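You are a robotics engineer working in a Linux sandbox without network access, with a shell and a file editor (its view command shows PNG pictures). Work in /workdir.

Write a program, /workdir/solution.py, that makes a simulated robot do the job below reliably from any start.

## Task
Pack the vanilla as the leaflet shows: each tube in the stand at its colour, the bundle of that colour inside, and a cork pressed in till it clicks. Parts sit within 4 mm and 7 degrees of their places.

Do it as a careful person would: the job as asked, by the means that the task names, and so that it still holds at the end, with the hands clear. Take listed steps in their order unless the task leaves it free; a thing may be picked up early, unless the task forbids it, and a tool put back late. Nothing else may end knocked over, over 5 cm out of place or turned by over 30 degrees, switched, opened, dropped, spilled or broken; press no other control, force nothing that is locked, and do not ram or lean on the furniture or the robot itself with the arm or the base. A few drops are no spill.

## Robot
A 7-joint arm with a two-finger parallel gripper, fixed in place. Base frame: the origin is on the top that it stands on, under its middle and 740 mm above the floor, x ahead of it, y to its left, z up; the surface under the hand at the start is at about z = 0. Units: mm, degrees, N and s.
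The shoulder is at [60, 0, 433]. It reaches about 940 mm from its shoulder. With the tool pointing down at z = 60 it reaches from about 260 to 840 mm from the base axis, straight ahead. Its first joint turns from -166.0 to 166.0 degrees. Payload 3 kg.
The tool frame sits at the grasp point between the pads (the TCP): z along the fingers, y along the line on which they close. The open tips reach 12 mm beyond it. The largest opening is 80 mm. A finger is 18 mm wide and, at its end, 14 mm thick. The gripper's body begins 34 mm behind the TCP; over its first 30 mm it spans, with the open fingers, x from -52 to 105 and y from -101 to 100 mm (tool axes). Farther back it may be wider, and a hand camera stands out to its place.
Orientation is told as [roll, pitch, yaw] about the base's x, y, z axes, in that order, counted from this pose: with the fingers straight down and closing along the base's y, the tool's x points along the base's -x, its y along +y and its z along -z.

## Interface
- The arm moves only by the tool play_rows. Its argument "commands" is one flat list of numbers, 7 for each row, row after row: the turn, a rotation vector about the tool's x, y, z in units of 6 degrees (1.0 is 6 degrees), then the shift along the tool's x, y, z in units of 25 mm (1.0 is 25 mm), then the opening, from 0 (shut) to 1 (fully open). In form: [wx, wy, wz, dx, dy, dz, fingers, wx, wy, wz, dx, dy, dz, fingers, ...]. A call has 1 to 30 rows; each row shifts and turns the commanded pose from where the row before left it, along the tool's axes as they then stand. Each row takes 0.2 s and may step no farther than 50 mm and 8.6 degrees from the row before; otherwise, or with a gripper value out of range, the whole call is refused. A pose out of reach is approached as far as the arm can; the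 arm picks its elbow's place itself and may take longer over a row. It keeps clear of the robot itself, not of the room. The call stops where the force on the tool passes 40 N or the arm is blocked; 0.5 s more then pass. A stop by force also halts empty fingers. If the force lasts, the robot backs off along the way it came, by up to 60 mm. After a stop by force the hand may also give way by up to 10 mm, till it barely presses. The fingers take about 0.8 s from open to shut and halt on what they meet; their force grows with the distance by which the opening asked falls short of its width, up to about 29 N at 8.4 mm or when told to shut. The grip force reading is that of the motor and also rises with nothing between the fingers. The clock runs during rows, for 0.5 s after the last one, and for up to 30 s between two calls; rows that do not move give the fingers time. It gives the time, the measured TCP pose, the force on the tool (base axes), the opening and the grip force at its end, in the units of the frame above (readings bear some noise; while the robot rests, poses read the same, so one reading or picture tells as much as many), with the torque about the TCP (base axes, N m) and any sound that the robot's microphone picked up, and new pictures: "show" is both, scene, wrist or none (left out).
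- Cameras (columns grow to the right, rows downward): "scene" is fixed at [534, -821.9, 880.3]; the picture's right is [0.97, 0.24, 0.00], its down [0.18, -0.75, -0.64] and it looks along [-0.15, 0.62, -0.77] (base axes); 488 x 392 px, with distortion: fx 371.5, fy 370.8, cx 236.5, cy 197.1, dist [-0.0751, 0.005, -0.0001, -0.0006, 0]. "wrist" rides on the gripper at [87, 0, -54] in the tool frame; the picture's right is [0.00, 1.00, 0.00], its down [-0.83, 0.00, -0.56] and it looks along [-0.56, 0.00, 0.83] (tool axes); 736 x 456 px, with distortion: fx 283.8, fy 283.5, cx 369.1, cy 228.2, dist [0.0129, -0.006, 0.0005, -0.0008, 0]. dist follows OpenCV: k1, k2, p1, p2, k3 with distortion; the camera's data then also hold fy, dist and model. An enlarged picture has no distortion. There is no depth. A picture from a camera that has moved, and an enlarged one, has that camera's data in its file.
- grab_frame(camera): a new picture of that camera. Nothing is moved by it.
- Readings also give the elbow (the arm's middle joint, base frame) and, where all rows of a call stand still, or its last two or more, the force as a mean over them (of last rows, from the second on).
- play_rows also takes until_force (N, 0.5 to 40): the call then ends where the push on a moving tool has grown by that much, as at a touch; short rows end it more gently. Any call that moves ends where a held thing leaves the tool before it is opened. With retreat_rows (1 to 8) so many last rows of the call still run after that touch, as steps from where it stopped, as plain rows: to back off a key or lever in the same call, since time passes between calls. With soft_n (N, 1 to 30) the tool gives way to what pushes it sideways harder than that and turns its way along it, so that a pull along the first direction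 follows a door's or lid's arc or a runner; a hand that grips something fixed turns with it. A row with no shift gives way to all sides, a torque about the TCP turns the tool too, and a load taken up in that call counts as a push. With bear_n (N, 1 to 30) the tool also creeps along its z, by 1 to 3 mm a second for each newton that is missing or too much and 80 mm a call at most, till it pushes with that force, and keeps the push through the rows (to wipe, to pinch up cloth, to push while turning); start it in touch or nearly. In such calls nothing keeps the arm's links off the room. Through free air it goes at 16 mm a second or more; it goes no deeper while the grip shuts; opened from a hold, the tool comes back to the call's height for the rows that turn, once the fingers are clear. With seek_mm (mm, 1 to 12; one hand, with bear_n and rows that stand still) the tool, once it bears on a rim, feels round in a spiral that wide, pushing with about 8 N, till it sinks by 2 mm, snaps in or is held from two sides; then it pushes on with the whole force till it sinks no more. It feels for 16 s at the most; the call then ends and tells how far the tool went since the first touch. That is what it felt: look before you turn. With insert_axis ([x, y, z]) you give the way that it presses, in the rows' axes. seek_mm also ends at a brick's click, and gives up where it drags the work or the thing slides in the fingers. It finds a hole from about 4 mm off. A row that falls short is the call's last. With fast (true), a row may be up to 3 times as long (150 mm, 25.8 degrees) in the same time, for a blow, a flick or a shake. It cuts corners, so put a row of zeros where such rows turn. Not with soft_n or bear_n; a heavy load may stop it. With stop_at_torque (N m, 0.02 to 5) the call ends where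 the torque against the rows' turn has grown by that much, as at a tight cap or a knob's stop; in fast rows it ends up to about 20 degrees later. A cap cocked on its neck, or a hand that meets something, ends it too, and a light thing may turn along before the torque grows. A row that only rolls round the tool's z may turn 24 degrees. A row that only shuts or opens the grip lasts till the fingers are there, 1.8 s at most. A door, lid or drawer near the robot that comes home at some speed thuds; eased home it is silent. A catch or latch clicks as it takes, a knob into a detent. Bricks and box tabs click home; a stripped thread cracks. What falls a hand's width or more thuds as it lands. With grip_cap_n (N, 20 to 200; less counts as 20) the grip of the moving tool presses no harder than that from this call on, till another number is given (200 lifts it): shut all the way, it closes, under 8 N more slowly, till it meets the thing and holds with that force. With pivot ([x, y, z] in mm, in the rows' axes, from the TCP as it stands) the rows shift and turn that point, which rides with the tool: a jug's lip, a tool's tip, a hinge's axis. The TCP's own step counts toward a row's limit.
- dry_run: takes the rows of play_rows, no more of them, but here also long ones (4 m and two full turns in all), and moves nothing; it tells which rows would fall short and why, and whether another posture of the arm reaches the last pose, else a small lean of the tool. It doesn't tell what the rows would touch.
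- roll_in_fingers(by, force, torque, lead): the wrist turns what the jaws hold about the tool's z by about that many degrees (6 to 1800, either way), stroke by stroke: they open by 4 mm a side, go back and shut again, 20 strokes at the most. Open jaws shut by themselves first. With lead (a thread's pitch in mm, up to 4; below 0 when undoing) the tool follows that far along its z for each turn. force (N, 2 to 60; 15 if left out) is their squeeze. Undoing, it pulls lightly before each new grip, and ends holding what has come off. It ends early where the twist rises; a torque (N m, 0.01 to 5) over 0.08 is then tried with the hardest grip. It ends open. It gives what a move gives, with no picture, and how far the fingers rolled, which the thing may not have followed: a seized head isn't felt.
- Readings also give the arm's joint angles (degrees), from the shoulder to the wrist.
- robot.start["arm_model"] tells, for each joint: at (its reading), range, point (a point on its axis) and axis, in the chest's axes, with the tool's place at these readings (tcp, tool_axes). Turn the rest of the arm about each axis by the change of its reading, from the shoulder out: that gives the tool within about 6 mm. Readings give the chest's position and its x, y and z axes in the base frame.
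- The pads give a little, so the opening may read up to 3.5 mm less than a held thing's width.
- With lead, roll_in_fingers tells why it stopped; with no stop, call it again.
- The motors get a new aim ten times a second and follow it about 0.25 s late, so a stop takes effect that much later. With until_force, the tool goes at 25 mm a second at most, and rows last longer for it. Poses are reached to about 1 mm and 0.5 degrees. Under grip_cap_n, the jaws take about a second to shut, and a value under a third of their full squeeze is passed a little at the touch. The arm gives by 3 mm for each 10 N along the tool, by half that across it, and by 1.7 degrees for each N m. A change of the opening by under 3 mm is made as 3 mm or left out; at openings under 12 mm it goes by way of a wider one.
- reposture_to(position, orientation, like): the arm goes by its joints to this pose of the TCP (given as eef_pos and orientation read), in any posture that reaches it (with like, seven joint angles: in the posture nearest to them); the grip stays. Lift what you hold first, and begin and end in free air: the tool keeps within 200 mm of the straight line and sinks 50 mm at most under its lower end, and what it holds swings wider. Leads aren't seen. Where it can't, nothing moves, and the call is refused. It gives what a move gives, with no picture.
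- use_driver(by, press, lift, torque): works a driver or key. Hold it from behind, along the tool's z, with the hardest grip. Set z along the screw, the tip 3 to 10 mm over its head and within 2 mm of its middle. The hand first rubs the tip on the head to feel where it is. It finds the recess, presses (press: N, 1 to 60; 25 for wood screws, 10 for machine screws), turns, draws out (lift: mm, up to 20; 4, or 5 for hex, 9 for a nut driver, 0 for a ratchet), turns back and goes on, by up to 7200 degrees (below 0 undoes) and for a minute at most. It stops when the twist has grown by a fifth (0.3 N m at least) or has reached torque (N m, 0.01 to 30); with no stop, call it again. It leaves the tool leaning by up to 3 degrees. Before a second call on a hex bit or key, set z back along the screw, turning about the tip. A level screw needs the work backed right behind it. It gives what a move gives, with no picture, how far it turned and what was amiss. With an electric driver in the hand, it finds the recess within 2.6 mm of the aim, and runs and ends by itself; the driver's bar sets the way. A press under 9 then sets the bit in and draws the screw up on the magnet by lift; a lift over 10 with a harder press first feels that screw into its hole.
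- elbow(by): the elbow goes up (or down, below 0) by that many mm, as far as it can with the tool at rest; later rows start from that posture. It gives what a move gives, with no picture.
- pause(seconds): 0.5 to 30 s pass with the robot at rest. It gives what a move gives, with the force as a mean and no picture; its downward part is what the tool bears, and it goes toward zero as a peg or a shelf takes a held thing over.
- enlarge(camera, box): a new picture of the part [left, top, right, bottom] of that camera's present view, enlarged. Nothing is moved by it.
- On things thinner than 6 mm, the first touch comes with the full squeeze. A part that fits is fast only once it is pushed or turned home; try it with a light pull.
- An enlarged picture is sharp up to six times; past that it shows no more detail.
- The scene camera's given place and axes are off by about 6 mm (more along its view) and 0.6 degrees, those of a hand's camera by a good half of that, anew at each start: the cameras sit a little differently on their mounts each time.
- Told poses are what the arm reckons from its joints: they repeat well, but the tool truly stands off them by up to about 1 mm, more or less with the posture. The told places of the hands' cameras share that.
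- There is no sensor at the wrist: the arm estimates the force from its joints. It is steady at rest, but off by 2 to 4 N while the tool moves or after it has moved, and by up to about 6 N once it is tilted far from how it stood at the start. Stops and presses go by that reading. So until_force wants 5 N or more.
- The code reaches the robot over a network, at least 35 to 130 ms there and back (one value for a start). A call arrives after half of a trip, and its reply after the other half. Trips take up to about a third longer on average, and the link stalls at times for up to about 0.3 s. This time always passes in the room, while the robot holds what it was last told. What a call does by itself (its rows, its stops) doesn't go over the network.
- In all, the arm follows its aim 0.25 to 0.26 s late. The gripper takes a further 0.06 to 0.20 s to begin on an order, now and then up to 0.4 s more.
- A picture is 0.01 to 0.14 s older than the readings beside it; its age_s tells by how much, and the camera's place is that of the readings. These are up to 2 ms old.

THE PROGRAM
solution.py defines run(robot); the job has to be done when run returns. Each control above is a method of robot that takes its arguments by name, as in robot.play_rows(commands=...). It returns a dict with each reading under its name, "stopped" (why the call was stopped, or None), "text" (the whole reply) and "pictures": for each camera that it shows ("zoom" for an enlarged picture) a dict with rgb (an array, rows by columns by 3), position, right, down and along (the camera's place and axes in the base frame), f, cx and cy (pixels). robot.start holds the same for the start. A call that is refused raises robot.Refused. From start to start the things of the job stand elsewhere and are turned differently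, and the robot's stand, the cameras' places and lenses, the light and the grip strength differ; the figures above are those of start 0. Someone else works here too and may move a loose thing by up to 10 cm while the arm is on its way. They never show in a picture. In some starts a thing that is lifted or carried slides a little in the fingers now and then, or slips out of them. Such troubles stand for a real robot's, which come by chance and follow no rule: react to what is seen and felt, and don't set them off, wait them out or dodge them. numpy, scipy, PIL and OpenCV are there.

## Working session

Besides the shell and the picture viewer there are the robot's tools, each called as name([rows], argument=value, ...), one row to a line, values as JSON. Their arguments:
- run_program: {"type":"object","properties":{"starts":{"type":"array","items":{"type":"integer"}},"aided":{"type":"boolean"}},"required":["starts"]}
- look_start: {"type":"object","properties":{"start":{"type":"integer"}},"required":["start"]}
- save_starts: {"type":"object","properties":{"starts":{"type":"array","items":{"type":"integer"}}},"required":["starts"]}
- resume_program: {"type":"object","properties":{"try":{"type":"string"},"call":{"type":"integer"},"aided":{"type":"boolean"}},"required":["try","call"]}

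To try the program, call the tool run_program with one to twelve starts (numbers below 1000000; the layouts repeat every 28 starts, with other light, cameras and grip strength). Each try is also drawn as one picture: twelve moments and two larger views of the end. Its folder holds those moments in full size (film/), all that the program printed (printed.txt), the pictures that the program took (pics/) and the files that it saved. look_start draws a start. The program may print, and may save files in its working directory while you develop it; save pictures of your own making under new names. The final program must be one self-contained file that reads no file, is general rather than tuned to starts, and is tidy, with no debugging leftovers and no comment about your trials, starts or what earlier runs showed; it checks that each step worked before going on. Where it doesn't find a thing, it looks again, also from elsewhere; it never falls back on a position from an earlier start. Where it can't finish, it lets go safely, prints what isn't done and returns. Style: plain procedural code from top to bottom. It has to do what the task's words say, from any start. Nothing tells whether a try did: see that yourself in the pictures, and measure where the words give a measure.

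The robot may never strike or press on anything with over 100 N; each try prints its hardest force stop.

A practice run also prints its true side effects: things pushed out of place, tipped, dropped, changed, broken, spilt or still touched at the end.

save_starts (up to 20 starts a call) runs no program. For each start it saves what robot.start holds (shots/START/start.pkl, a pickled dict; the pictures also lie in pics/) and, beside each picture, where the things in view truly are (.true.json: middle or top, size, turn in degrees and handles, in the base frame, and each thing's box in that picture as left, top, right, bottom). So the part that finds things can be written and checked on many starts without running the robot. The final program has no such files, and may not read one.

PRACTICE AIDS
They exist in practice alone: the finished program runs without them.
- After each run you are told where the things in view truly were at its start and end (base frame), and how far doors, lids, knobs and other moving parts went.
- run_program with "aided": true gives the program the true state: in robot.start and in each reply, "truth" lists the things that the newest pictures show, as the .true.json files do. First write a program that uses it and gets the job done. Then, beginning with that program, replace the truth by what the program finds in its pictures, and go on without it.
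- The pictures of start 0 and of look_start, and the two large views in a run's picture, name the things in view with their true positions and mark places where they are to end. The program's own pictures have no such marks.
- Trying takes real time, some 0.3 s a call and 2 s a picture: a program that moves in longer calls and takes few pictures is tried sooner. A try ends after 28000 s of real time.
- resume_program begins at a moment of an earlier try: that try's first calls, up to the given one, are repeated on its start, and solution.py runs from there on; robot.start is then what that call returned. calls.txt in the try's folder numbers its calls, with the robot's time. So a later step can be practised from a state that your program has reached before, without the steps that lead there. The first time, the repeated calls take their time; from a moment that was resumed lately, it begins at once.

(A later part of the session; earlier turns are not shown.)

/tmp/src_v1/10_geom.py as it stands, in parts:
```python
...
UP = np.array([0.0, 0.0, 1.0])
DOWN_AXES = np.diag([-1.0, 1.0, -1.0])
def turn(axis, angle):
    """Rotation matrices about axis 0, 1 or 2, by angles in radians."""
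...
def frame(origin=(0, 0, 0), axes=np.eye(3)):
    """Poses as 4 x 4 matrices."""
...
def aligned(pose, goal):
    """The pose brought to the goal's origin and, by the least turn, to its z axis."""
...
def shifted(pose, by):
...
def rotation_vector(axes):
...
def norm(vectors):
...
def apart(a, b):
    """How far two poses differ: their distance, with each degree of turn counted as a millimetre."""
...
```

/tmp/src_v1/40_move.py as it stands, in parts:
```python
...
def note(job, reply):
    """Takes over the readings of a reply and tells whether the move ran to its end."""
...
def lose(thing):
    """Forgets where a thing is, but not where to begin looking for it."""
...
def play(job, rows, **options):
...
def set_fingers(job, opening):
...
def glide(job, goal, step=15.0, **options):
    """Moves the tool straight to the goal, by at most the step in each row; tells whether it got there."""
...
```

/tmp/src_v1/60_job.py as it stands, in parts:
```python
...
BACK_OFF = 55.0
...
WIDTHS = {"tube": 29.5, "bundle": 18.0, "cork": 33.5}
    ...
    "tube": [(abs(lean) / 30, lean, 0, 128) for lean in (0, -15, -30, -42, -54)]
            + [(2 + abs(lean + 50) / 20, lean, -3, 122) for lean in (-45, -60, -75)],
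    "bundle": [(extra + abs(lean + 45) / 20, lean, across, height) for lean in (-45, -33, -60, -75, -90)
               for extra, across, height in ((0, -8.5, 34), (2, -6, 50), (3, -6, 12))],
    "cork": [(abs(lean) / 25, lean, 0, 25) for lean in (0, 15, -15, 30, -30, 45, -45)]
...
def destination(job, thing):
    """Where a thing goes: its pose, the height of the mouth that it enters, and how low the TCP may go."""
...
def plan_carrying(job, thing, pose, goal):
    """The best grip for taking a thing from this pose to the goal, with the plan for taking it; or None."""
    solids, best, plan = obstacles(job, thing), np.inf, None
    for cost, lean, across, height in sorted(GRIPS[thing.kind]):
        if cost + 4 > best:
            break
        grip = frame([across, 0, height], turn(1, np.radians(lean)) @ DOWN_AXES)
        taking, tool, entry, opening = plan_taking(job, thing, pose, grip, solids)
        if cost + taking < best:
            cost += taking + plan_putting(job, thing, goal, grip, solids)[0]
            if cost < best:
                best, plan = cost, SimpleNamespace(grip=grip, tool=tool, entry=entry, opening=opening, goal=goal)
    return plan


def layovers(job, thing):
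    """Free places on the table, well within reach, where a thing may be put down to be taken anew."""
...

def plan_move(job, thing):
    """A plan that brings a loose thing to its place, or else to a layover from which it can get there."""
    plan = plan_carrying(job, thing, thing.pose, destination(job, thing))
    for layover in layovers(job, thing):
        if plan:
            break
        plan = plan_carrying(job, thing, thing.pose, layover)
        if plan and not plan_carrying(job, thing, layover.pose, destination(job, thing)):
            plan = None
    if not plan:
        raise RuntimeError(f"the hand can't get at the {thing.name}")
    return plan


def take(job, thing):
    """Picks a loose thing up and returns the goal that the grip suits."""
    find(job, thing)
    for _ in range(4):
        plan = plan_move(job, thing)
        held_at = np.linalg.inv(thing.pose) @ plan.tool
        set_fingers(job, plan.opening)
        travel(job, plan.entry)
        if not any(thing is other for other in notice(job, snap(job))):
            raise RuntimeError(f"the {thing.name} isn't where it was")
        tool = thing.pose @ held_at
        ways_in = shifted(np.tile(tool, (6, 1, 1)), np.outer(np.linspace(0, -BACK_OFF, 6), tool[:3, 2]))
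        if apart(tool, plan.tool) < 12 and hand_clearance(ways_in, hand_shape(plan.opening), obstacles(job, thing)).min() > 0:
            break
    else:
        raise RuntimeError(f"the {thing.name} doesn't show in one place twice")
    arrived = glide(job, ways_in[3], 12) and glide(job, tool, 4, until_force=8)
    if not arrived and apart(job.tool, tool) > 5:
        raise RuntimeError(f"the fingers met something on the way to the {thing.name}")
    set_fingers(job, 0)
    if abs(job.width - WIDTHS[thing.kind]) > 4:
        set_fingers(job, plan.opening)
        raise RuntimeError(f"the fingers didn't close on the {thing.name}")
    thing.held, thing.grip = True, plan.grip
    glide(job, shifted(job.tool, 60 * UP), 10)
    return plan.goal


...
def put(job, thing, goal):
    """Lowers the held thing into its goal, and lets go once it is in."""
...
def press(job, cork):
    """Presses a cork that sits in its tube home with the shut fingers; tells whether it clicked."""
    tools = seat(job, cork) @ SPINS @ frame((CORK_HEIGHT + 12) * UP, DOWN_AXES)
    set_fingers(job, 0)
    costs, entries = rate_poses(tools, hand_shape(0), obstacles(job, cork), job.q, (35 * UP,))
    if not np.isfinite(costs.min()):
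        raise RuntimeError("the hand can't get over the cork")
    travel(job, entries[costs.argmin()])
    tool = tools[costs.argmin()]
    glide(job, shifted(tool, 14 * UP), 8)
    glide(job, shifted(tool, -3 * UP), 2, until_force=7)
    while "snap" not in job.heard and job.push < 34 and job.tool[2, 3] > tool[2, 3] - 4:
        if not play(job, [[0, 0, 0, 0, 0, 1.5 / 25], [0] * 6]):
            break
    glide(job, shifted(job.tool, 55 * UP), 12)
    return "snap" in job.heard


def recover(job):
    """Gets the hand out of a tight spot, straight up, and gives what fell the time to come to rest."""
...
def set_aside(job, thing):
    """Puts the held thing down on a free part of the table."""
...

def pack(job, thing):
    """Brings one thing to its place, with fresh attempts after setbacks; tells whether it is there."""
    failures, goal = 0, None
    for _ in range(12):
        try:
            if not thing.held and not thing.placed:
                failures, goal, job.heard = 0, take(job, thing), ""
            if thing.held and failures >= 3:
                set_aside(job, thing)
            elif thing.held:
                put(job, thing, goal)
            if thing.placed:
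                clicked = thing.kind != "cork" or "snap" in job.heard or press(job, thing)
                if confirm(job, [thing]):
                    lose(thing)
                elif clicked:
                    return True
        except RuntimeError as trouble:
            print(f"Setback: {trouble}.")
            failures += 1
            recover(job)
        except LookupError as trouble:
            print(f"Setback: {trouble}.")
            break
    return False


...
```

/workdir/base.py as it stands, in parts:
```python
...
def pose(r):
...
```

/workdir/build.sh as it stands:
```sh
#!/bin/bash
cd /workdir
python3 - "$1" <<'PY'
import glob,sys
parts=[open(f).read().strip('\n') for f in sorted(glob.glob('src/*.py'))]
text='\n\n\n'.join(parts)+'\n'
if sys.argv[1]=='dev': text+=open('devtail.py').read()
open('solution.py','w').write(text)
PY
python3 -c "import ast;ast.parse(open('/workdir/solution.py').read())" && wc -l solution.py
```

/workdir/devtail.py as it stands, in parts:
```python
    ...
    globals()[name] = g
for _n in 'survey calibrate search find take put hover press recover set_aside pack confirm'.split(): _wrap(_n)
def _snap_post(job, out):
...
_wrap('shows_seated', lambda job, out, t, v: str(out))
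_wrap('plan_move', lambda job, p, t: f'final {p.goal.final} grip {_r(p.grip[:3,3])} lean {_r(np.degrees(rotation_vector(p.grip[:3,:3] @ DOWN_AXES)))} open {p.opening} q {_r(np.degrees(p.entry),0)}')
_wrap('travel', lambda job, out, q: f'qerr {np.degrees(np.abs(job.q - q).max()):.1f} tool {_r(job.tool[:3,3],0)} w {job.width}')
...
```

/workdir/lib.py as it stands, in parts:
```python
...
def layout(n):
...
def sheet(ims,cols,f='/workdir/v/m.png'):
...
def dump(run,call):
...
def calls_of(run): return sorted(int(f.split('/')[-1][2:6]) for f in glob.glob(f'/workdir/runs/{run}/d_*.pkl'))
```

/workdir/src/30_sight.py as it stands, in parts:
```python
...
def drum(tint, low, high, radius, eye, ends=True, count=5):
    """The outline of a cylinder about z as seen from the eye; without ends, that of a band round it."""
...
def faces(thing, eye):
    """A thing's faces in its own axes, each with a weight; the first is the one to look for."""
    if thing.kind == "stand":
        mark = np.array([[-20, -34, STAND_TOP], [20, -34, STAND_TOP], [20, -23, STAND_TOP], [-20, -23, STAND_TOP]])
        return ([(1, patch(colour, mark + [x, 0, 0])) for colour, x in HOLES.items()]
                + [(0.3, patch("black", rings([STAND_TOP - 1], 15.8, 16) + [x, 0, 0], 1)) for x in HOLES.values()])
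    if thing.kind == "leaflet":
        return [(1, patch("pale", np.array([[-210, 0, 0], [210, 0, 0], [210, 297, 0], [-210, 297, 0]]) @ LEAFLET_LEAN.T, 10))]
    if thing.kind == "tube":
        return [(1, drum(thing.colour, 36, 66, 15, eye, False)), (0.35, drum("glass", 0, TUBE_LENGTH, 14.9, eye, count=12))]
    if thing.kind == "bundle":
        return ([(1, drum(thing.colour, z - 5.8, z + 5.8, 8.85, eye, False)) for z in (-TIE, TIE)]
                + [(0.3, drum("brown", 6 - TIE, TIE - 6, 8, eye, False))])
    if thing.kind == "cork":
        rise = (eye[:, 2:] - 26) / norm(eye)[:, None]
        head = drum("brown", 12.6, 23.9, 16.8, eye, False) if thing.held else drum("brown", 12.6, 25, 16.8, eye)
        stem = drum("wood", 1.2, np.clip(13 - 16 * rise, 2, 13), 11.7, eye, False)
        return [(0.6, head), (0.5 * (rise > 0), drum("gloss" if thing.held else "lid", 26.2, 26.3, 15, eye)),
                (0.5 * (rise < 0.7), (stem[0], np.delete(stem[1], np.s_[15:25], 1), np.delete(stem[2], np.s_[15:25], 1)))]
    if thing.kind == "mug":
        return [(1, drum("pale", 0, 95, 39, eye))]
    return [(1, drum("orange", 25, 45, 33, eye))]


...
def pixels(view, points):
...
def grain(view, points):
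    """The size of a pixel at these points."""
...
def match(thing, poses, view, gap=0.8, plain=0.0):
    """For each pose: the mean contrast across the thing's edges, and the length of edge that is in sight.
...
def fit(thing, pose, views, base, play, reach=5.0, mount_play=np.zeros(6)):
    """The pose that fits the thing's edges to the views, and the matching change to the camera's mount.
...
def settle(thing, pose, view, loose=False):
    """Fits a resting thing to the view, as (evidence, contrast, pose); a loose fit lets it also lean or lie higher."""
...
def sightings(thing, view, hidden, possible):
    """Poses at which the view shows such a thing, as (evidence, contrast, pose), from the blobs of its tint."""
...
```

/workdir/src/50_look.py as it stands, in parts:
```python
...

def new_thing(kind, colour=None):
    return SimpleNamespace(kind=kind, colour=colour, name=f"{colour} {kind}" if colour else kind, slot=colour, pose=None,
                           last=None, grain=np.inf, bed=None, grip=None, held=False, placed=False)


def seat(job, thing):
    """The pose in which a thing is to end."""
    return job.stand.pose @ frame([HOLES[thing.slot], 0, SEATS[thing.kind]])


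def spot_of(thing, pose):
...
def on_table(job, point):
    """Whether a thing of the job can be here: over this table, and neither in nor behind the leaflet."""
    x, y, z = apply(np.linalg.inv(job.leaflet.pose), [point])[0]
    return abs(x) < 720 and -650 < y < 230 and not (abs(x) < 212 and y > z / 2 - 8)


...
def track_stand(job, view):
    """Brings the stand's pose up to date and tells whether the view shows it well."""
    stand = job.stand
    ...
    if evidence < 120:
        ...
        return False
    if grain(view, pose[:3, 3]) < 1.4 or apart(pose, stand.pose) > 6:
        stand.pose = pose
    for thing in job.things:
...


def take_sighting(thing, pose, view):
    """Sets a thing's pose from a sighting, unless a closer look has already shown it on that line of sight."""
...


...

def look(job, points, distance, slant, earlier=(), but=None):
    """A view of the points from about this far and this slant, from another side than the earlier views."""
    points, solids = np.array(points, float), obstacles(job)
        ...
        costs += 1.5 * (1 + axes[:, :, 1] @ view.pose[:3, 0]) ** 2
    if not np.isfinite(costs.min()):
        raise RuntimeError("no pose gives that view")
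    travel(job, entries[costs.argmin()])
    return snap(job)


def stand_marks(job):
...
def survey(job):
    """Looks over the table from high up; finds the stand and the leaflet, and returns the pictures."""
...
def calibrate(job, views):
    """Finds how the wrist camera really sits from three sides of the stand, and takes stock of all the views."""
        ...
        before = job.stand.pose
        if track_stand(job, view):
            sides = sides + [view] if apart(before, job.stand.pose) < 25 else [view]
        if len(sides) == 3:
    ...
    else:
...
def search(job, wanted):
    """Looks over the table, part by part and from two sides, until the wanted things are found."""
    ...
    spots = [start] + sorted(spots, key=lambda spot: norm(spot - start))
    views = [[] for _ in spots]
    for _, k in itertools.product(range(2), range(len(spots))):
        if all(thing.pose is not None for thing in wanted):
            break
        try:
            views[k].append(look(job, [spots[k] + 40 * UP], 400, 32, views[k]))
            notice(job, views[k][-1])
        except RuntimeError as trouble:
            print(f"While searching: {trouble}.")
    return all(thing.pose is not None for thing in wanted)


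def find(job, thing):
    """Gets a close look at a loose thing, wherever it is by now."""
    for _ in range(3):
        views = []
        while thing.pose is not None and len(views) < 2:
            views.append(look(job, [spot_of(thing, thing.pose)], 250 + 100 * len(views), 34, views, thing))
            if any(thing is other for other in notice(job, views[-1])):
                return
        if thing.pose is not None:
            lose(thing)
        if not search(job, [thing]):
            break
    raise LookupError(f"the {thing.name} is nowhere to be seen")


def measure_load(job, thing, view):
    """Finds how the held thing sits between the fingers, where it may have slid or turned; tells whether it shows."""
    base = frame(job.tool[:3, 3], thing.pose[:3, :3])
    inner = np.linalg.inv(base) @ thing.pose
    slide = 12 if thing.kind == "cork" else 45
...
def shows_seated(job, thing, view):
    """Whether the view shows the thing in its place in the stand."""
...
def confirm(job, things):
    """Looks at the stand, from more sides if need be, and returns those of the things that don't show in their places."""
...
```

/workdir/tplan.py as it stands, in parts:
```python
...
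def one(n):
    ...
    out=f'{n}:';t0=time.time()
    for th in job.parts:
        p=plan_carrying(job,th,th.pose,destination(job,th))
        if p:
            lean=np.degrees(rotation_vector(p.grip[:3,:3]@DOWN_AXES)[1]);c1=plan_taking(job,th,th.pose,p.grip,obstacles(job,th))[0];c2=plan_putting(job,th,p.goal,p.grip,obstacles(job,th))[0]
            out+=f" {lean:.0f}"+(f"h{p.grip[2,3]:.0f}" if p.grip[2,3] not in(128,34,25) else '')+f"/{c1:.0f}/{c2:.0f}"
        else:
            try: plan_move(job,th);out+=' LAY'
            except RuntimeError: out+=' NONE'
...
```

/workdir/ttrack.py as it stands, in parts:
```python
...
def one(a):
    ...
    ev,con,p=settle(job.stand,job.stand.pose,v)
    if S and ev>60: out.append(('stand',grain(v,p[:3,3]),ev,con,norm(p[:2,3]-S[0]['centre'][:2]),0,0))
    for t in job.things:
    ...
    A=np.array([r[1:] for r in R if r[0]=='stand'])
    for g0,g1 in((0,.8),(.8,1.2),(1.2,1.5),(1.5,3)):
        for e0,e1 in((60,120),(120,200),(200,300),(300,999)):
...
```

```bash
cd /workdir; python3 - <<'EOF'
s=open('/workdir/src/30_sight.py').read()
old=s[s.index('    if thing.kind == "cork":'):s.index('    if thing.kind == "mug":')]
new='''    if thing.kind == "cork":
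        rise = (eye[:, 2:] - 26) / norm(eye)[:, None]
        tint, points, steps = drum("wood", 1.2, np.clip(13 - 16 * rise, 2, 13), 11.7, eye, False)
        stem = tint, np.delete(points, np.s_[15:25], 1), np.delete(steps, np.s_[15:25], 1)
        if thing.held:
            return [(0.6, drum("brown", 12.6, 23.9, 16.8, eye, False)), (0.5 * (rise < 0.7), stem),
                    (0.5 * (rise > 0), drum("gloss", 26.2, 26.3, 15, eye))]
        return [(0.8, drum("brown", 12.6, 25, 16.8, eye)), (0.4 * (rise < -0.1), stem),
                (0.4 * (rise > 0.35), drum("lid", 24, 25, 16.8, eye))]
'''
s=s.replace(old,new)
open('/workdir/src/30_sight.py','w').write(s)
s=open('/workdir/ttrack.py').read()
s=s.replace("norm(p[:2,3]-S[0]['centre'][:2]),0,0))","norm(p[:2,3]-S[0]['centre'][:2]),np.degrees(np.arctan2(norm((v.pose[:3,3]-p[:3,3])[:2]),v.pose[2,3]-34)),int(run[-1])))")
s=s[:s.index("    for g0,g1")]+'''    for g0,g1 in((0,20),(20,35),(35,50),(50,90)):
        for k in range(4):
            m=(A[:,4]>g0)&(A[:,4]<=g1)&(A[:,5]==k)&(A[:,1]>120)
            if m.any(): print(g0,k,m.sum(),np.percentile(A[m,3],[50,90,100]).round(1))
'''
open('/workdir/ttrack.py','w').write(s)
EOF
export OMP_NUM_THREADS=1 OPENBLAS_NUM_THREADS=1; time timeout 550 python3 ttrack.py; cat > t.py <<'EOF'
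from lib import *
for k in range(4):
    run=f'013_start{k}';C=calls_of(run);job,v=dump(run,C[5]);print(k,job.mount[:3,3].round(1),np.degrees(rotation_vector(job.mount[:3,:3])).round(2))
    # refit from the three calibration views with the new edges, and from all views of the stand
    sides=[dump(run,c)[1] for c in C[:3]];st=job.stand
    p,m=fit(st,st.pose,sides,st.pose,[20,20,0,0,0,.3],8,[3,3,3,.007,.007,.007]);print('  new',m[:3,3].round(1),np.degrees(rotation_vector(m[:3,:3])).round(2),p[:2,3].round(1))
    V=[]
    for c in C[3:]:
        j,v=dump(run,c);v.pose=v.pose@np.linalg.inv(j.mount)
        if settle(st,p,SimpleNamespace(**{**vars(v),'pose':v.pose@m}))[0]>150: V.append(v)
        if len(V)>=14: break
    p,m=fit(st,p,sides+V,p,[20,20,0,0,0,.3],8,[3,3,3,.007,.007,.007]);print('  all',m[:3,3].round(1),np.degrees(rotation_vector(m[:3,:3])).round(2),p[:2,3].round(1),[t['centre'] for t in job.truth if 'stand' in t['name']])
    print('   ',[norm(settle(st,p,SimpleNamespace(**{**vars(v),'pose':v.pose@m}))[2][:2,3]-p[:2,3]).round(1).item() for v in sides+V])
EOF
timeout 500 python3 t.py
```

```text
bundle 57 con [0.49, 0.57, 0.73, 0.8, 0.85] mixed [0.69, 0.74, 0.82, 0.87, 0.89] err [0.08, 0.35, 1.35, 2.75, 4.27]
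bundle absent 76 con [-0.06, -0.04, 0.01, 0.07, 0.13] mixed [0.01, 0.1, 0.21, 0.34, 0.52] err [10.4, 14.57, 31.93, 49.04, 56.41]
bundle target 23 con [0.57, 0.6, 0.72, 0.78, 0.8] mixed [0.73, 0.76, 0.82, 0.85, 0.86] err [0.17, 0.32, 0.9, 1.58, 2.02]
cork 110 con [0.0, 0.02, 0.49, 0.59, 0.65] mixed [0.0, 0.15, 0.65, 0.74, 0.77] err [0.12, 0.31, 1.1, 3.87, 16.58]
cork absent 136 con [-0.08, -0.05, 0.0, 0.1, 0.14] mixed [0.0, 0.01, 0.1, 0.23, 0.34] err [5.46, 11.1, 33.1, 50.62, 62.22]
cork target 56 con [0.35, 0.37, 0.42, 0.5, 0.56] mixed [0.54, 0.54, 0.6, 0.65, 0.72] err [0.11, 0.24, 1.0, 2.33, 2.55]
stand 148 con [0.45, 0.62, 0.75, 0.89, 0.94] mixed [11.98, 19.78, 41.56, 66.09, 74.43] err [0.01, 0.27, 1.55, 3.67, 4.84]
tube 62 con [0.33, 0.49, 0.6, 0.79, 0.85] mixed [0.49, 0.65, 0.72, 0.84, 0.87] err [0.03, 0.17, 0.65, 1.75, 2.03]
tube absent 68 con [-0.17, -0.07, 0.01, 0.19, 0.29] mixed [0.0, 0.05, 0.14, 0.41, 0.5] err [10.75, 13.47, 31.31, 51.69, 56.52]
tube target 24 con [0.47, 0.48, 0.54, 0.61, 0.65] mixed [0.64, 0.65, 0.69, 0.72, 0.75] err [0.11, 0.17, 0.53, 1.08, 1.2]
0 0 3 [0.5 0.6 0.6]
0 1 2 [2.7 3.9 4.2]
0 3 2 [1.5 1.7 1.7]
20 0 9 [0.4 3.2 4. ]
20 1 1 [1.4 1.4 1.4]
20 2 8 [1.7 3.7 3.9]
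20 3 6 [2.4 4.5 4.8]
35 0 14 [0.4 0.6 0.6]
35 1 5 [0.8 4.4 4.8]
35 2 12 [1.4 1.7 2.3]
35 3 12 [0.8 1.1 1.2]
50 0 5 [1.5 3.5 3.9]
50 1 11 [2.  2.5 2.7]
50 2 13 [2.  2.3 2.4]
50 3 5 [1.7 2.8 3.5]
0 [0.6 0.8 2. ] [-0.28  0.21  0.06]
  new [0.9 0.3 2.2] [-0.37  0.15  0.01] [ 457.6 -100.1]
  all [ 0.9 -0.3  2. ] [-0.49  0.18 -0.18] [ 457.6 -100.1] [[458.0, -100.0, 17.0]]
    [0.2, 0.1, 0.2, 0.1, 0.3, 0.2, 0.1, 0.1, 0.3, 0.0, 0.1, 0.2, 0.3, 0.3, 0.3, 0.4, 0.4]
1 [ 2.2 -1.8  3.3] [0.12 0.23 0.1 ]
  new [ 2.6 -2.   3.4] [ 0.06  0.17 -0.02] [ 194.3 -234.7]
  all [ 3.4 -2.4  3.5] [ 0.02  0.01 -0.05] [ 194.4 -234.6] [[195.0, -235.0, 17.0]]
    [0.3, 0.1, 0.2, 0.1, 0.3, 0.1, 0.2, 0.6, 0.3, 0.2, 0.1, 0.1, 0.2]
2 [ 1.9 -1.4  0.5] [0.09 0.08 0.03]
  new [ 2.6 -1.5  0.6] [ 0.07 -0.07 -0.05] [277.2 548.3]
  all [ 3.  -0.8 -0.1] [ 0.17 -0.14 -0.12] [277.4 548.3] [[276.0, 548.0, 17.0]]
    [0.1, 0.1, 0.1, 0.2, 0.7, 0.1, 0.2, 0.3, 0.1, 0.1, 0.2, 0.4, 0.2, 0.4, 0.4, 0.3, 0.3]
3 [-2.8  1.6  0.5] [-0.26  0.04  0.05]
  new [-2.8  1.2  0.5] [-0.36  0.06 -0.03] [432. 249.]
  all [-3.4  0.9  0.3] [-0.42  0.21 -0.16] [432. 249.] [[433.0, 249.0, 17.0]]
    [0.2, 0.1, 0.1, 0.3, 0.2, 0.1, 0.1, 0.2, 0.1, 0.1, 0.1, 0.1, 0.3, 0.2, 0.3, 0.2, 0.2]
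real	0m30.756s
user	0m54.847s
sys	0m4.326s
```

```bash
cd /workdir; python3 - <<'EOF'
s=open('/workdir/src/50_look.py').read()
s=s.replace("last=None, grain=np.inf, bed=None,","last=None, grain=np.inf, evidence=0, bed=None,")
s=s.replace('''    return abs(x) < 720 and -650 < y < 230 and not (abs(x) < 212 and y > z / 2 - 8)''','''    return norm(point[:2]) < 1080 and abs(x) < 720 and -650 < y < 230 and not (abs(x) < 212 and y > z / 2 - 8)''')
s=s.replace('''    if grain(view, pose[:3, 3]) < 1.4 or apart(pose, stand.pose) > 6:
''','''    sight = view.pose[:3, 3] - pose[:3, 3]
    if norm(sight) ** 2 / sight[2] < 480 or apart(pose, stand.pose) > 6:
''')
old=s[s.index("def take_sighting("):s.index("def look(")]
new='''def take_sighting(thing, evidence, pose, view):
    """Sets a thing's pose from a sighting, unless a closer look has already shown it on that line of sight."""
    spot = spot_of(thing, pose)
    if thing.pose is not None:
        offset = norm(pixels(view, spot) - pixels(view, spot_of(thing, thing.pose))) * grain(view, spot)
        if offset < 10 and grain(view, spot) > 1.3 * thing.grain:
            return
        if thing.kind == "bundle" and pose[:3, 2] @ thing.pose[:3, 2] < 0:
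            pose = pose @ frame(axes=DOWN_AXES)
        pose = aligned(thing.pose, pose)
    thing.pose, thing.grain, thing.evidence = pose, grain(view, spot), evidence
    if thing.kind == "bundle":
        bed = frame([*pose[:2, 3], 0], turn(2, np.arctan2(pose[1, 2], pose[0, 2])))
        thing.bed = bed if 17 < pose[2, 3] < 28 and abs(pose[2, 2]) < 0.08 else None


def best_sightings(job, alike, view):
    """Where the view shows things of one sort, as (evidence, pose); less proof is needed where one is known to be."""
    hidden = [job.stand] + [thing for thing in job.things if thing.held or thing.placed]
    anywhere = sightings(alike[0], view, hidden, lambda spot: on_table(job, spot))
    found = [(evidence, pose) for evidence, contrast, pose in anywhere if evidence > 13 and contrast > 0.4]
    for thing in alike:
        if thing.pose is not None and 0.1 < grain(view, spot_of(thing, thing.pose)) < 1:
            evidence, _, pose = settle(thing, thing.pose, view)
            contrast, seen = match(thing, pose[None], view, plain=0.5)
            if contrast[0] > 0.45 and seen[0] > 40 and apart(pose, thing.pose) < 8:
                found.append((max(evidence, 10) * 1.1, pose))
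    best = []
    for evidence, pose in sorted(found, key=lambda sighting: -sighting[0]):
        if all(norm(spot_of(alike[0], pose) - spot_of(alike[0], other)) > 28 for _, other in best):
            best.append((evidence, pose))
    return best[:len(alike) + 1]


def mismatch(thing, evidence, pose):
    """How unlikely it is that a sighting is of this thing; endless if the thing is better known to be far from it."""
    if thing.pose is None:
        return 30 - evidence / 100
    distance = norm(spot_of(thing, pose) - spot_of(thing, thing.pose))
    if distance < 25:
        return distance / 10 - evidence / 10
    return distance / 10 + 40 + thing.evidence - evidence if evidence > thing.evidence * (0.5 if distance < 130 else 1) else np.inf


def notice(job, view):
    """Brings the poses of the loose things up to date, and returns the names and ids of those that the view shows."""
    track_stand(job, view)
    loose, seen = [thing for thing in job.things if not (thing.held or thing.placed)], []
    for name in sorted({thing.name for thing in loose}):
        alike = [thing for thing in loose if thing.name == name]
        found = best_sightings(job, alike, view)
        costs = np.array([[mismatch(thing, *sighting) for sighting in found] for thing in alike])
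        for _ in range(min(costs.shape)):
            j, k = np.unravel_index(costs.argmin(), costs.shape)
            if np.isfinite(costs[j, k]):
                take_sighting(alike[j], *found[k], view)
                seen.append(alike[j])
            costs[j], costs[:, k] = np.inf, np.inf
    return seen


'''.replace("the names and ids of those","those")
s=s.replace(old,new)
open('/workdir/src/50_look.py','w').write(s)
EOF
python3 - <<'EOF'
from lib import *
for n in (5,8,19):
    print(n)
    seen=[]
    for t in layout(n):
        if any(t['name']==a and norm(np.subtract(t['centre'],b))<10 for a,b in seen): continue
        seen.append((t['name'],t['centre']));print('  ',t['name'],t['centre'],t['yaw'],t['tilt'])
ims=[]
for n in (5,8,19):
    f=sorted(glob.glob(f'/workdir/shots/{n}/**/*scene*.png',recursive=True))[0]
    ims.append(cv2.resize(cv2.imread(f)[...,::-1],(640,514),interpolation=cv2.INTER_CUBIC))
sheet(ims,3)
EOF
```

```text
5
   vanilla stand [393.0, -69.0, 17.0] 127.0 0
   red label tube [343.0, 140.0, 75.0] -164.0 0
   red tied vanilla bundle [616.0, -271.0, 22.0] -36.0 90
   yellow label tube [272.0, 213.0, 75.0] 153.0 0
   yellow tied vanilla bundle [533.0, -209.0, 22.0] -36.0 90
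   green label tube [239.0, 51.0, 15.0] 102.0 90
   green tied vanilla bundle [658.0, -301.0, 22.0] -36.0 90
   blue label tube [313.0, 296.0, 75.0] 151.0 0
   blue tied vanilla bundle [574.0, -240.0, 22.0] -36.0 90
   cork stopper [680.0, -107.0, 13.0] 130.0 0
   cork stopper [265.0, -189.0, 13.0] -163.0 0
   cork stopper [655.0, -438.0, 13.0] -125.0 0
   cork stopper [386.0, -303.0, 13.0] -68.0 0
   vanilla leaflet [568.0, 162.0, 133.0] -44.0 0
   drying rest [595.0, -255.0, 7.0] -36.0 0
8
   vanilla stand [318.0, -263.0, 17.0] -68.0 0
   red label tube [374.0, -82.0, 75.0] 104.0 0
   red tied vanilla bundle [306.0, -600.0, 22.0] -81.0 90
   yellow label tube [378.0, -5.0, 75.0] -17.0 0
   yellow tied vanilla bundle [290.0, -497.0, 22.0] -81.0 90
   green label tube [316.0, -84.0, 75.0] 154.0 0
   green tied vanilla bundle [314.0, -651.0, 22.0] -81.0 90
   blue label tube [260.0, 94.0, 75.0] 176.0 0
   blue tied vanilla bundle [298.0, -549.0, 22.0] -81.0 90
   cork stopper [169.0, -207.0, 13.0] 147.0 0
   cork stopper [-18.0, -499.0, 13.0] -138.0 0
   cork stopper [444.0, -359.0, 13.0] -96.0 0
   cork stopper [162.0, -665.0, 13.0] 141.0 0
   vanilla leaflet [583.0, -291.0, 133.0] -92.0 0
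   drying rest [302.0, -574.0, 7.0] -81.0 0
19
   vanilla stand [575.0, 213.0, 17.0] -36.0 0
   red label tube [817.0, 211.0, 75.0] -124.0 0
   red tied vanilla bundle [463.0, -103.0, 22.0] -133.0 90
   yellow label tube [692.0, 431.0, 75.0] -58.0 0
   yellow tied vanilla bundle [534.0, -27.0, 22.0] -133.0 90
   green label tube [761.0, 352.0, 75.0] -26.0 0
   green tied vanilla bundle [428.0, -140.0, 22.0] -133.0 90
   blue label tube [874.0, 375.0, 75.0] 155.0 0
   blue tied vanilla bundle [499.0, -65.0, 22.0] -133.0 90
   cork stopper [336.0, 159.0, 13.0] 108.0 0
   cork stopper [697.0, 47.0, 13.0] -43.0 0
   cork stopper [293.0, -28.0, 13.0] -38.0 0
   cork stopper [251.0, 265.0, 13.0] -51.0 0
   drying rest [481.0, -83.0, 7.0] -133.0 0
```

View /workdir/v/m.png

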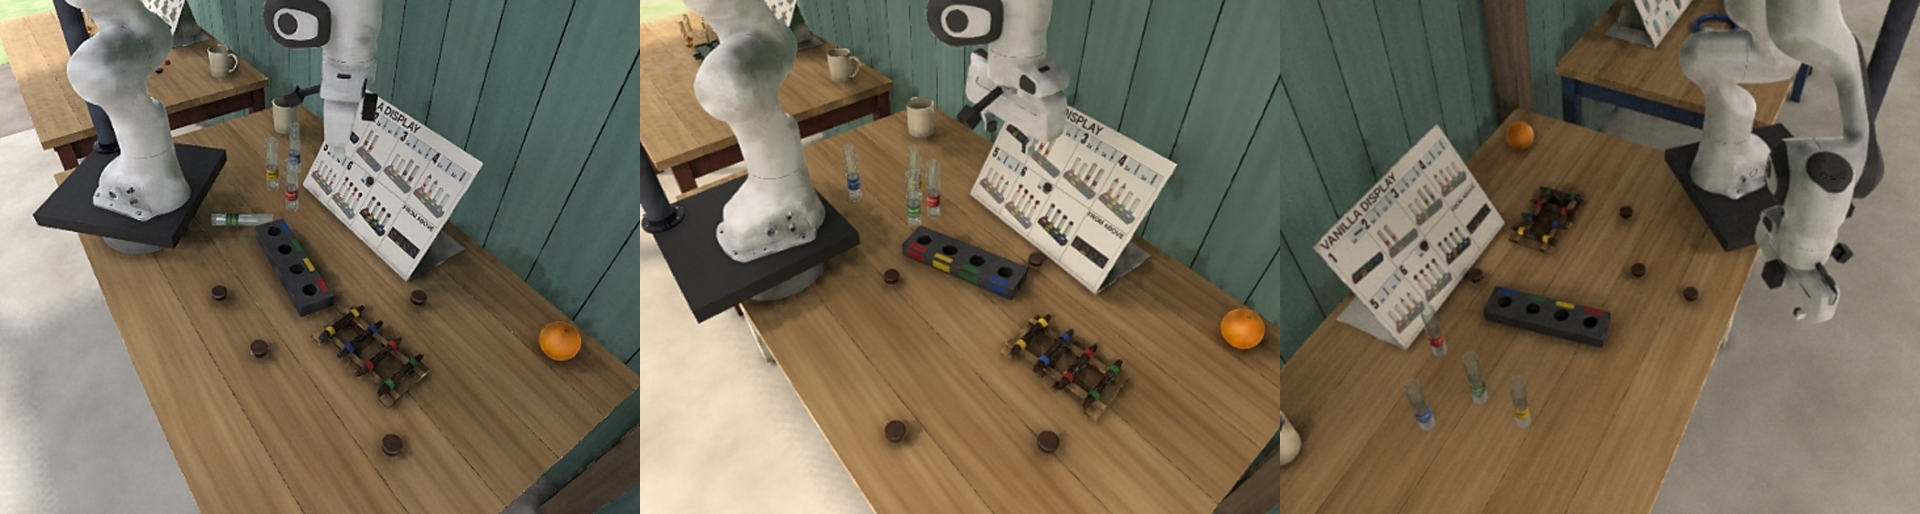

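```bash
cd /workdir; python3 - <<'EOF'
s=open('/workdir/src/50_look.py').read()
s=s.replace('''    """A view of the points from about this far and this slant, from another side than the earlier views."""''','''    """A view of the points from about this far and this slant, from another side than the earlier views; or None."""''')
s=s.replace('''    if not np.isfinite(costs.min()):
        raise RuntimeError("no pose gives that view")
''','''    if not np.isfinite(costs.min()):
        return None
''')
s=s.replace('''        if track_stand(job, view):
            sides =''','''        if view and track_stand(job, view):
            sides =''')
old=s[s.index("    views = [[] for _ in spots]"):s.index("def measure_load(")]
new='''    views = [[] for _ in spots]
    for _, k in itertools.product(range(2), range(len(spots))):
        if all(thing.pose is not None for thing in wanted):
            break
        try:
            view = look(job, [spots[k] + 40 * UP], 400, 32, views[k])
        except RuntimeError as trouble:
            print(f"While searching: {trouble}.")
            continue
        if view:
            views[k].append(view)
            notice(job, view)
    return all(thing.pose is not None for thing in wanted)


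def find(job, thing):
    """Gets a close look at a loose thing, wherever it is by now."""
    for _ in range(4):
        if thing.pose is None and not search(job, [thing]):
            break
        views = []
        for distance in (250, 350):
            view = look(job, [spot_of(thing, thing.pose)], distance, 34, views, thing)
            if view and any(thing is other for other in notice(job, view)):
                return
            views += [view] if view else []
        lose(thing)
    raise LookupError(f"the {thing.name} is nowhere to be seen")


'''
s=s.replace(old,new)
old=s[s.index("    views = []\n    while things and"):]
new='''    views = []
    for distance in (310, 280, 350):
        if not things:
            break
        spots = [spot_of(thing, seat(job, thing)) + TIE * UP * (thing.kind == "bundle") for thing in things]
        view = look(job, np.vstack([stand_marks(job), spots, spots]), distance, 36, views, things[0])
        if view:
            views.append(view)
            notice(job, view)
            things = [thing for thing in things if not shows_seated(job, thing, view)]
    return things
'''
s=s.replace(old,new)
open('/workdir/src/50_look.py','w').write(s)

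s=open('/workdir/src/60_job.py').read()
s=s.replace('''            + [(2 + abs(lean + 50) / 20, lean, -3, 122) for lean in (-45, -60, -75)],
''','''            + [(2 + abs(lean + 50) / 20, lean, -3, 122) for lean in (-45, -60, -75)]
            + [(3, -48, -7, 139), (4, -62, -3, 104), (5, -75, -3, 92), (6, -90, -3, 75), (7, -90, -3, 45)],
''')
old=s[s.index("def plan_move("):s.index("        held_at = ")]
new='''def plan_move(job, thing, aside):
    """A plan that brings a loose thing to its place, or else to a layover from which it can get there."""
    plan = None if aside else plan_carrying(job, thing, thing.pose, destination(job, thing))
    for layover in layovers(job, thing):
        if plan:
            break
        plan = plan_carrying(job, thing, thing.pose, layover)
        if plan and not plan_carrying(foreseen(job, thing), thing, layover.pose, destination(job, thing)):
            plan = None
    if not plan:
        raise RuntimeError(f"the hand can't get at the {thing.name}")
    return plan


def take(job, thing, aside):
    """Picks a loose thing up and returns the goal that the grip suits."""
    find(job, thing)
    for _ in range(4):
        plan = plan_move(job, thing, aside)
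'''
s=s.replace(old,new)
s=s.replace('''def plan_move(''','''def foreseen(job, thing):
    """The job as it will stand when it is this thing's turn."""
    turn_of = [other is thing for other in job.things].index(True)
    earlier = [SimpleNamespace(**{**vars(other), "pose": seat(job, other)}) for other in job.things[:turn_of]]
    return SimpleNamespace(**{**vars(job), "things": earlier + job.things[turn_of:]})


def plan_move(''')
s=s.replace("best, plan = cost, SimpleNamespace(grip=grip, tool=tool, entry=entry, opening=opening, goal=goal)","best, plan = cost, SimpleNamespace(cost=cost, grip=grip, tool=tool, entry=entry, opening=opening, goal=goal)")
s=s.replace('''    while "snap" not in job.heard and job.push < 34 and job.tool[2, 3] > tool[2, 3] - 4:
        if not play(job, [[0, 0, 0, 0, 0, 1.5 / 25], [0] * 6]):
            break
''','''    for _ in range(16):
        if "snap" in job.heard or job.push > 34 or job.tool[2, 3] < tool[2, 3] - 4:
            break
        if not play(job, [[0, 0, 0, 0, 0, 1.5 / 25], [0] * 6]):
            break
''')
old=s[s.index("def pack("):]
new='''def let_go(job, thing):
    """Frees the hand of what it still holds: at a free place, or else by lowering it till it rests on something."""
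    for _ in range(3):
        try:
            return set_aside(job, thing)
        except RuntimeError as trouble:
            print(f"While putting down: {trouble}.")
            recover(job)
        if not thing.held:
            return
    thing.held = False
    glide(job, shifted(job.tool, (15 - job.tool[2, 3]) * UP), 4, until_force=7)
    set_fingers(job, WIDTHS[thing.kind] + 12)
    glide(job, job.tool @ frame(-BACK_OFF * UP), 12)


def move(job, thing, aside=False):
    """Brings a loose thing to its place, or only aside, with fresh attempts after setbacks; tells whether it got there."""
    failures, goal = 0, None
    for _ in range(14):
        try:
            if not thing.held:
                failures, goal, job.heard = 0, take(job, thing, aside), ""
            if failures < 3:
                put(job, thing, goal)
            else:
                set_aside(job, thing)
            if aside or thing.placed:
                return True
        except RuntimeError as trouble:
            print(f"Setback: {trouble}.")
            if thing.placed:
                return True
            failures += 1
            recover(job)
        except LookupError as trouble:
            print(f"Setback: {trouble}.")
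            break
    if thing.held:
        let_go(job, thing)
    return False


def pack(job, thing):
    """Puts one thing in its place and checks it there; tells whether that is done."""
    for _ in range(5):
        try:
            if not thing.placed and not move(job, thing):
                break
            clicked = thing.kind != "cork" or "snap" in job.heard or press(job, thing)
            if confirm(job, [thing]) and "snap" not in job.heard:
                lose(thing)
                if not search(job, [thing]):
                    thing.pose, thing.placed = seat(job, thing), True
                    thing.placed = not confirm(job, [thing])
            if clicked and thing.placed:
                return True
        except RuntimeError as trouble:
            print(f"Setback: {trouble}.")
            recover(job)
    return False


def make_room(job, parts):
    """Moves aside, while it still can be got at, whatever the filled stand would hem in."""
    for thing in parts:
        if thing.pose is not None and thing.kind != "tube":
            later = plan_carrying(foreseen(job, thing), thing, thing.pose, destination(job, thing))
            if not later or later.cost > 9:
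                now = plan_carrying(job, thing, thing.pose, destination(job, thing))
                if now and (not later or now.cost < later.cost - 2):
                    move(job, thing, aside=True)


def run(robot):
    parts = [new_thing(kind, slot) for kind in ("tube", "bundle", "cork") for slot in COLOURS]
    job = SimpleNamespace(robot=robot, stand=new_thing("stand"), leaflet=new_thing("leaflet"), mount=np.eye(4), opening=80,
                          things=parts + [new_thing("mug"), new_thing("orange")], heard="", chance=np.random.default_rng(0))
    undone = list(range(len(parts)))
    try:
        note(job, robot.start)
        calibrate(job, survey(job))
        search(job, parts)
        make_room(job, parts)
        for k, thing in enumerate(parts):
            if k - len(COLOURS) not in undone and pack(job, thing):
                undone.remove(k)
    except (RuntimeError, robot.Refused) as trouble:
        print(f"Stopping: {trouble}.")
    for k in undone:
        print(f"Not done: the {parts[k].kind} at {parts[k].slot}.")
    if not undone:
        print("All four tubes are in the stand, filled and corked.")
'''
s=s.replace(old,new)
open('/workdir/src/60_job.py','w').write(s)
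s=open('/workdir/src/50_look.py').read()
old=s[s.index("def new_thing("):s.index("def seat(")]
new='''def new_thing(kind, slot=None):
    colour = None if kind == "cork" else slot
    return SimpleNamespace(kind=kind, colour=colour, name=f"{colour} {kind}" if colour else kind, slot=slot, pose=None,
                           last=None, grain=np.inf, evidence=0, bed=None, grip=None, held=False, placed=False)


'''
open('/workdir/src/50_look.py','w').write(s.replace(old,new))
s=open('/workdir/tplan.py').read()
s=s.replace("    return job\n","    job.things=job.parts\n    return job\n")
s=s.replace("""    for th in job.parts:
        p=plan_carrying(job,th,th.pose,destination(job,th))
""","""    for th in job.parts:
        p=plan_carrying(job,th,th.pose,destination(job,th))
        if p: out+=f' [{p.cost:.0f}]'
""").replace("plan_move(job,th);","plan_move(job,th,False);").replace("""+f"/{c1:.0f}/{c2:.0f}\"""","")
open('/workdir/tplan.py','w').write(s)
s=open('/workdir/devtail.py').read()
s=s.replace("lambda job, p, t: f'final","lambda job, p, t, *a: f'cost {p.cost:.1f} final").replace("set_aside pack confirm","set_aside pack confirm make_room let_go")
open('/workdir/devtail.py','w').write(s)
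EOF
export OMP_NUM_THREADS=1 OPENBLAS_NUM_THREADS=1; time timeout 500 python3 tplan.py 5 8 19 1 3 4 6 7 9 10; ./build.sh dev
```

```text
5: [2] 0 [4] 0 [12] -75h92 [3] 0 | [6] -45 [6] -45 [6] -45 [6] -45 | [3] 0 [4] 0 [4] 0 [4] 15 | 7s
8: [3] -15 [3] 0 [3] 0 [3] 0 | [6] -45 [6] -45 [6] -45 [6] -45 | [5] -30 [4] 0 NONE [3] 0 | 17s
19: [1] 0 [1] 0 [1] 0 [4] -48h139 | [6] -60 [7] -75 [6] -60 [7] -90 | [3] 0 [3] 0 [4] 0 [3] 0 | 8s
1: [4] 0 [3] -42 [5] -15 [1] 0 | [6] -45 [6] -45 [6] -45 [6] -45 | [5] 30 [5] -30 [4] -15 [4] -15 | 6s
3: [1] 0 [3] 0 [2] 0 [1] 0 | [6] -45 [6] -60 [6] -45 [6] -60 | [2] 0 [5] -15 [3] 0 [3] -15 | 5s
4: [3] 0 [1] 0 [3] 0 [3] 0 | [6] -90 [6] -90 [6] -90 [6] -45 | [3] 0 [3] 0 [4] 0 [4] -15 | 4s
6: [1] 0 [1] 0 [3] 0 [1] 0 | [6] -45 [6] -45 [6] -45 [6] -45 | [2] 0 [3] 0 [2] 0 [3] 0 | 4s
7: [1] 0 [2] 0 [3] 0 [4] 0 | [6] -90 [6] -45 [11] -90h12 [6] -45 | [4] 0 [3] 0 [3] 0 [3] 0 | 5s
9: [3] -15 [4] -15 [3] 0 [1] 0 | [6] -45 [7] -75 [6] -45 [6] -90 | [5] 15 [4] -15 [3] 0 [3] 0 | 5s
10: [3] 0 [3] 0 [4] -15 [3] 0 | [6] -45 [6] -90 [6] -45 [6] -90 | [5] -15 [4] -15 [4] -15 [3] 0 | 7s
1339 solution.py
real	0m37.244s
user	1m7.466s
sys	0m0.593s
```

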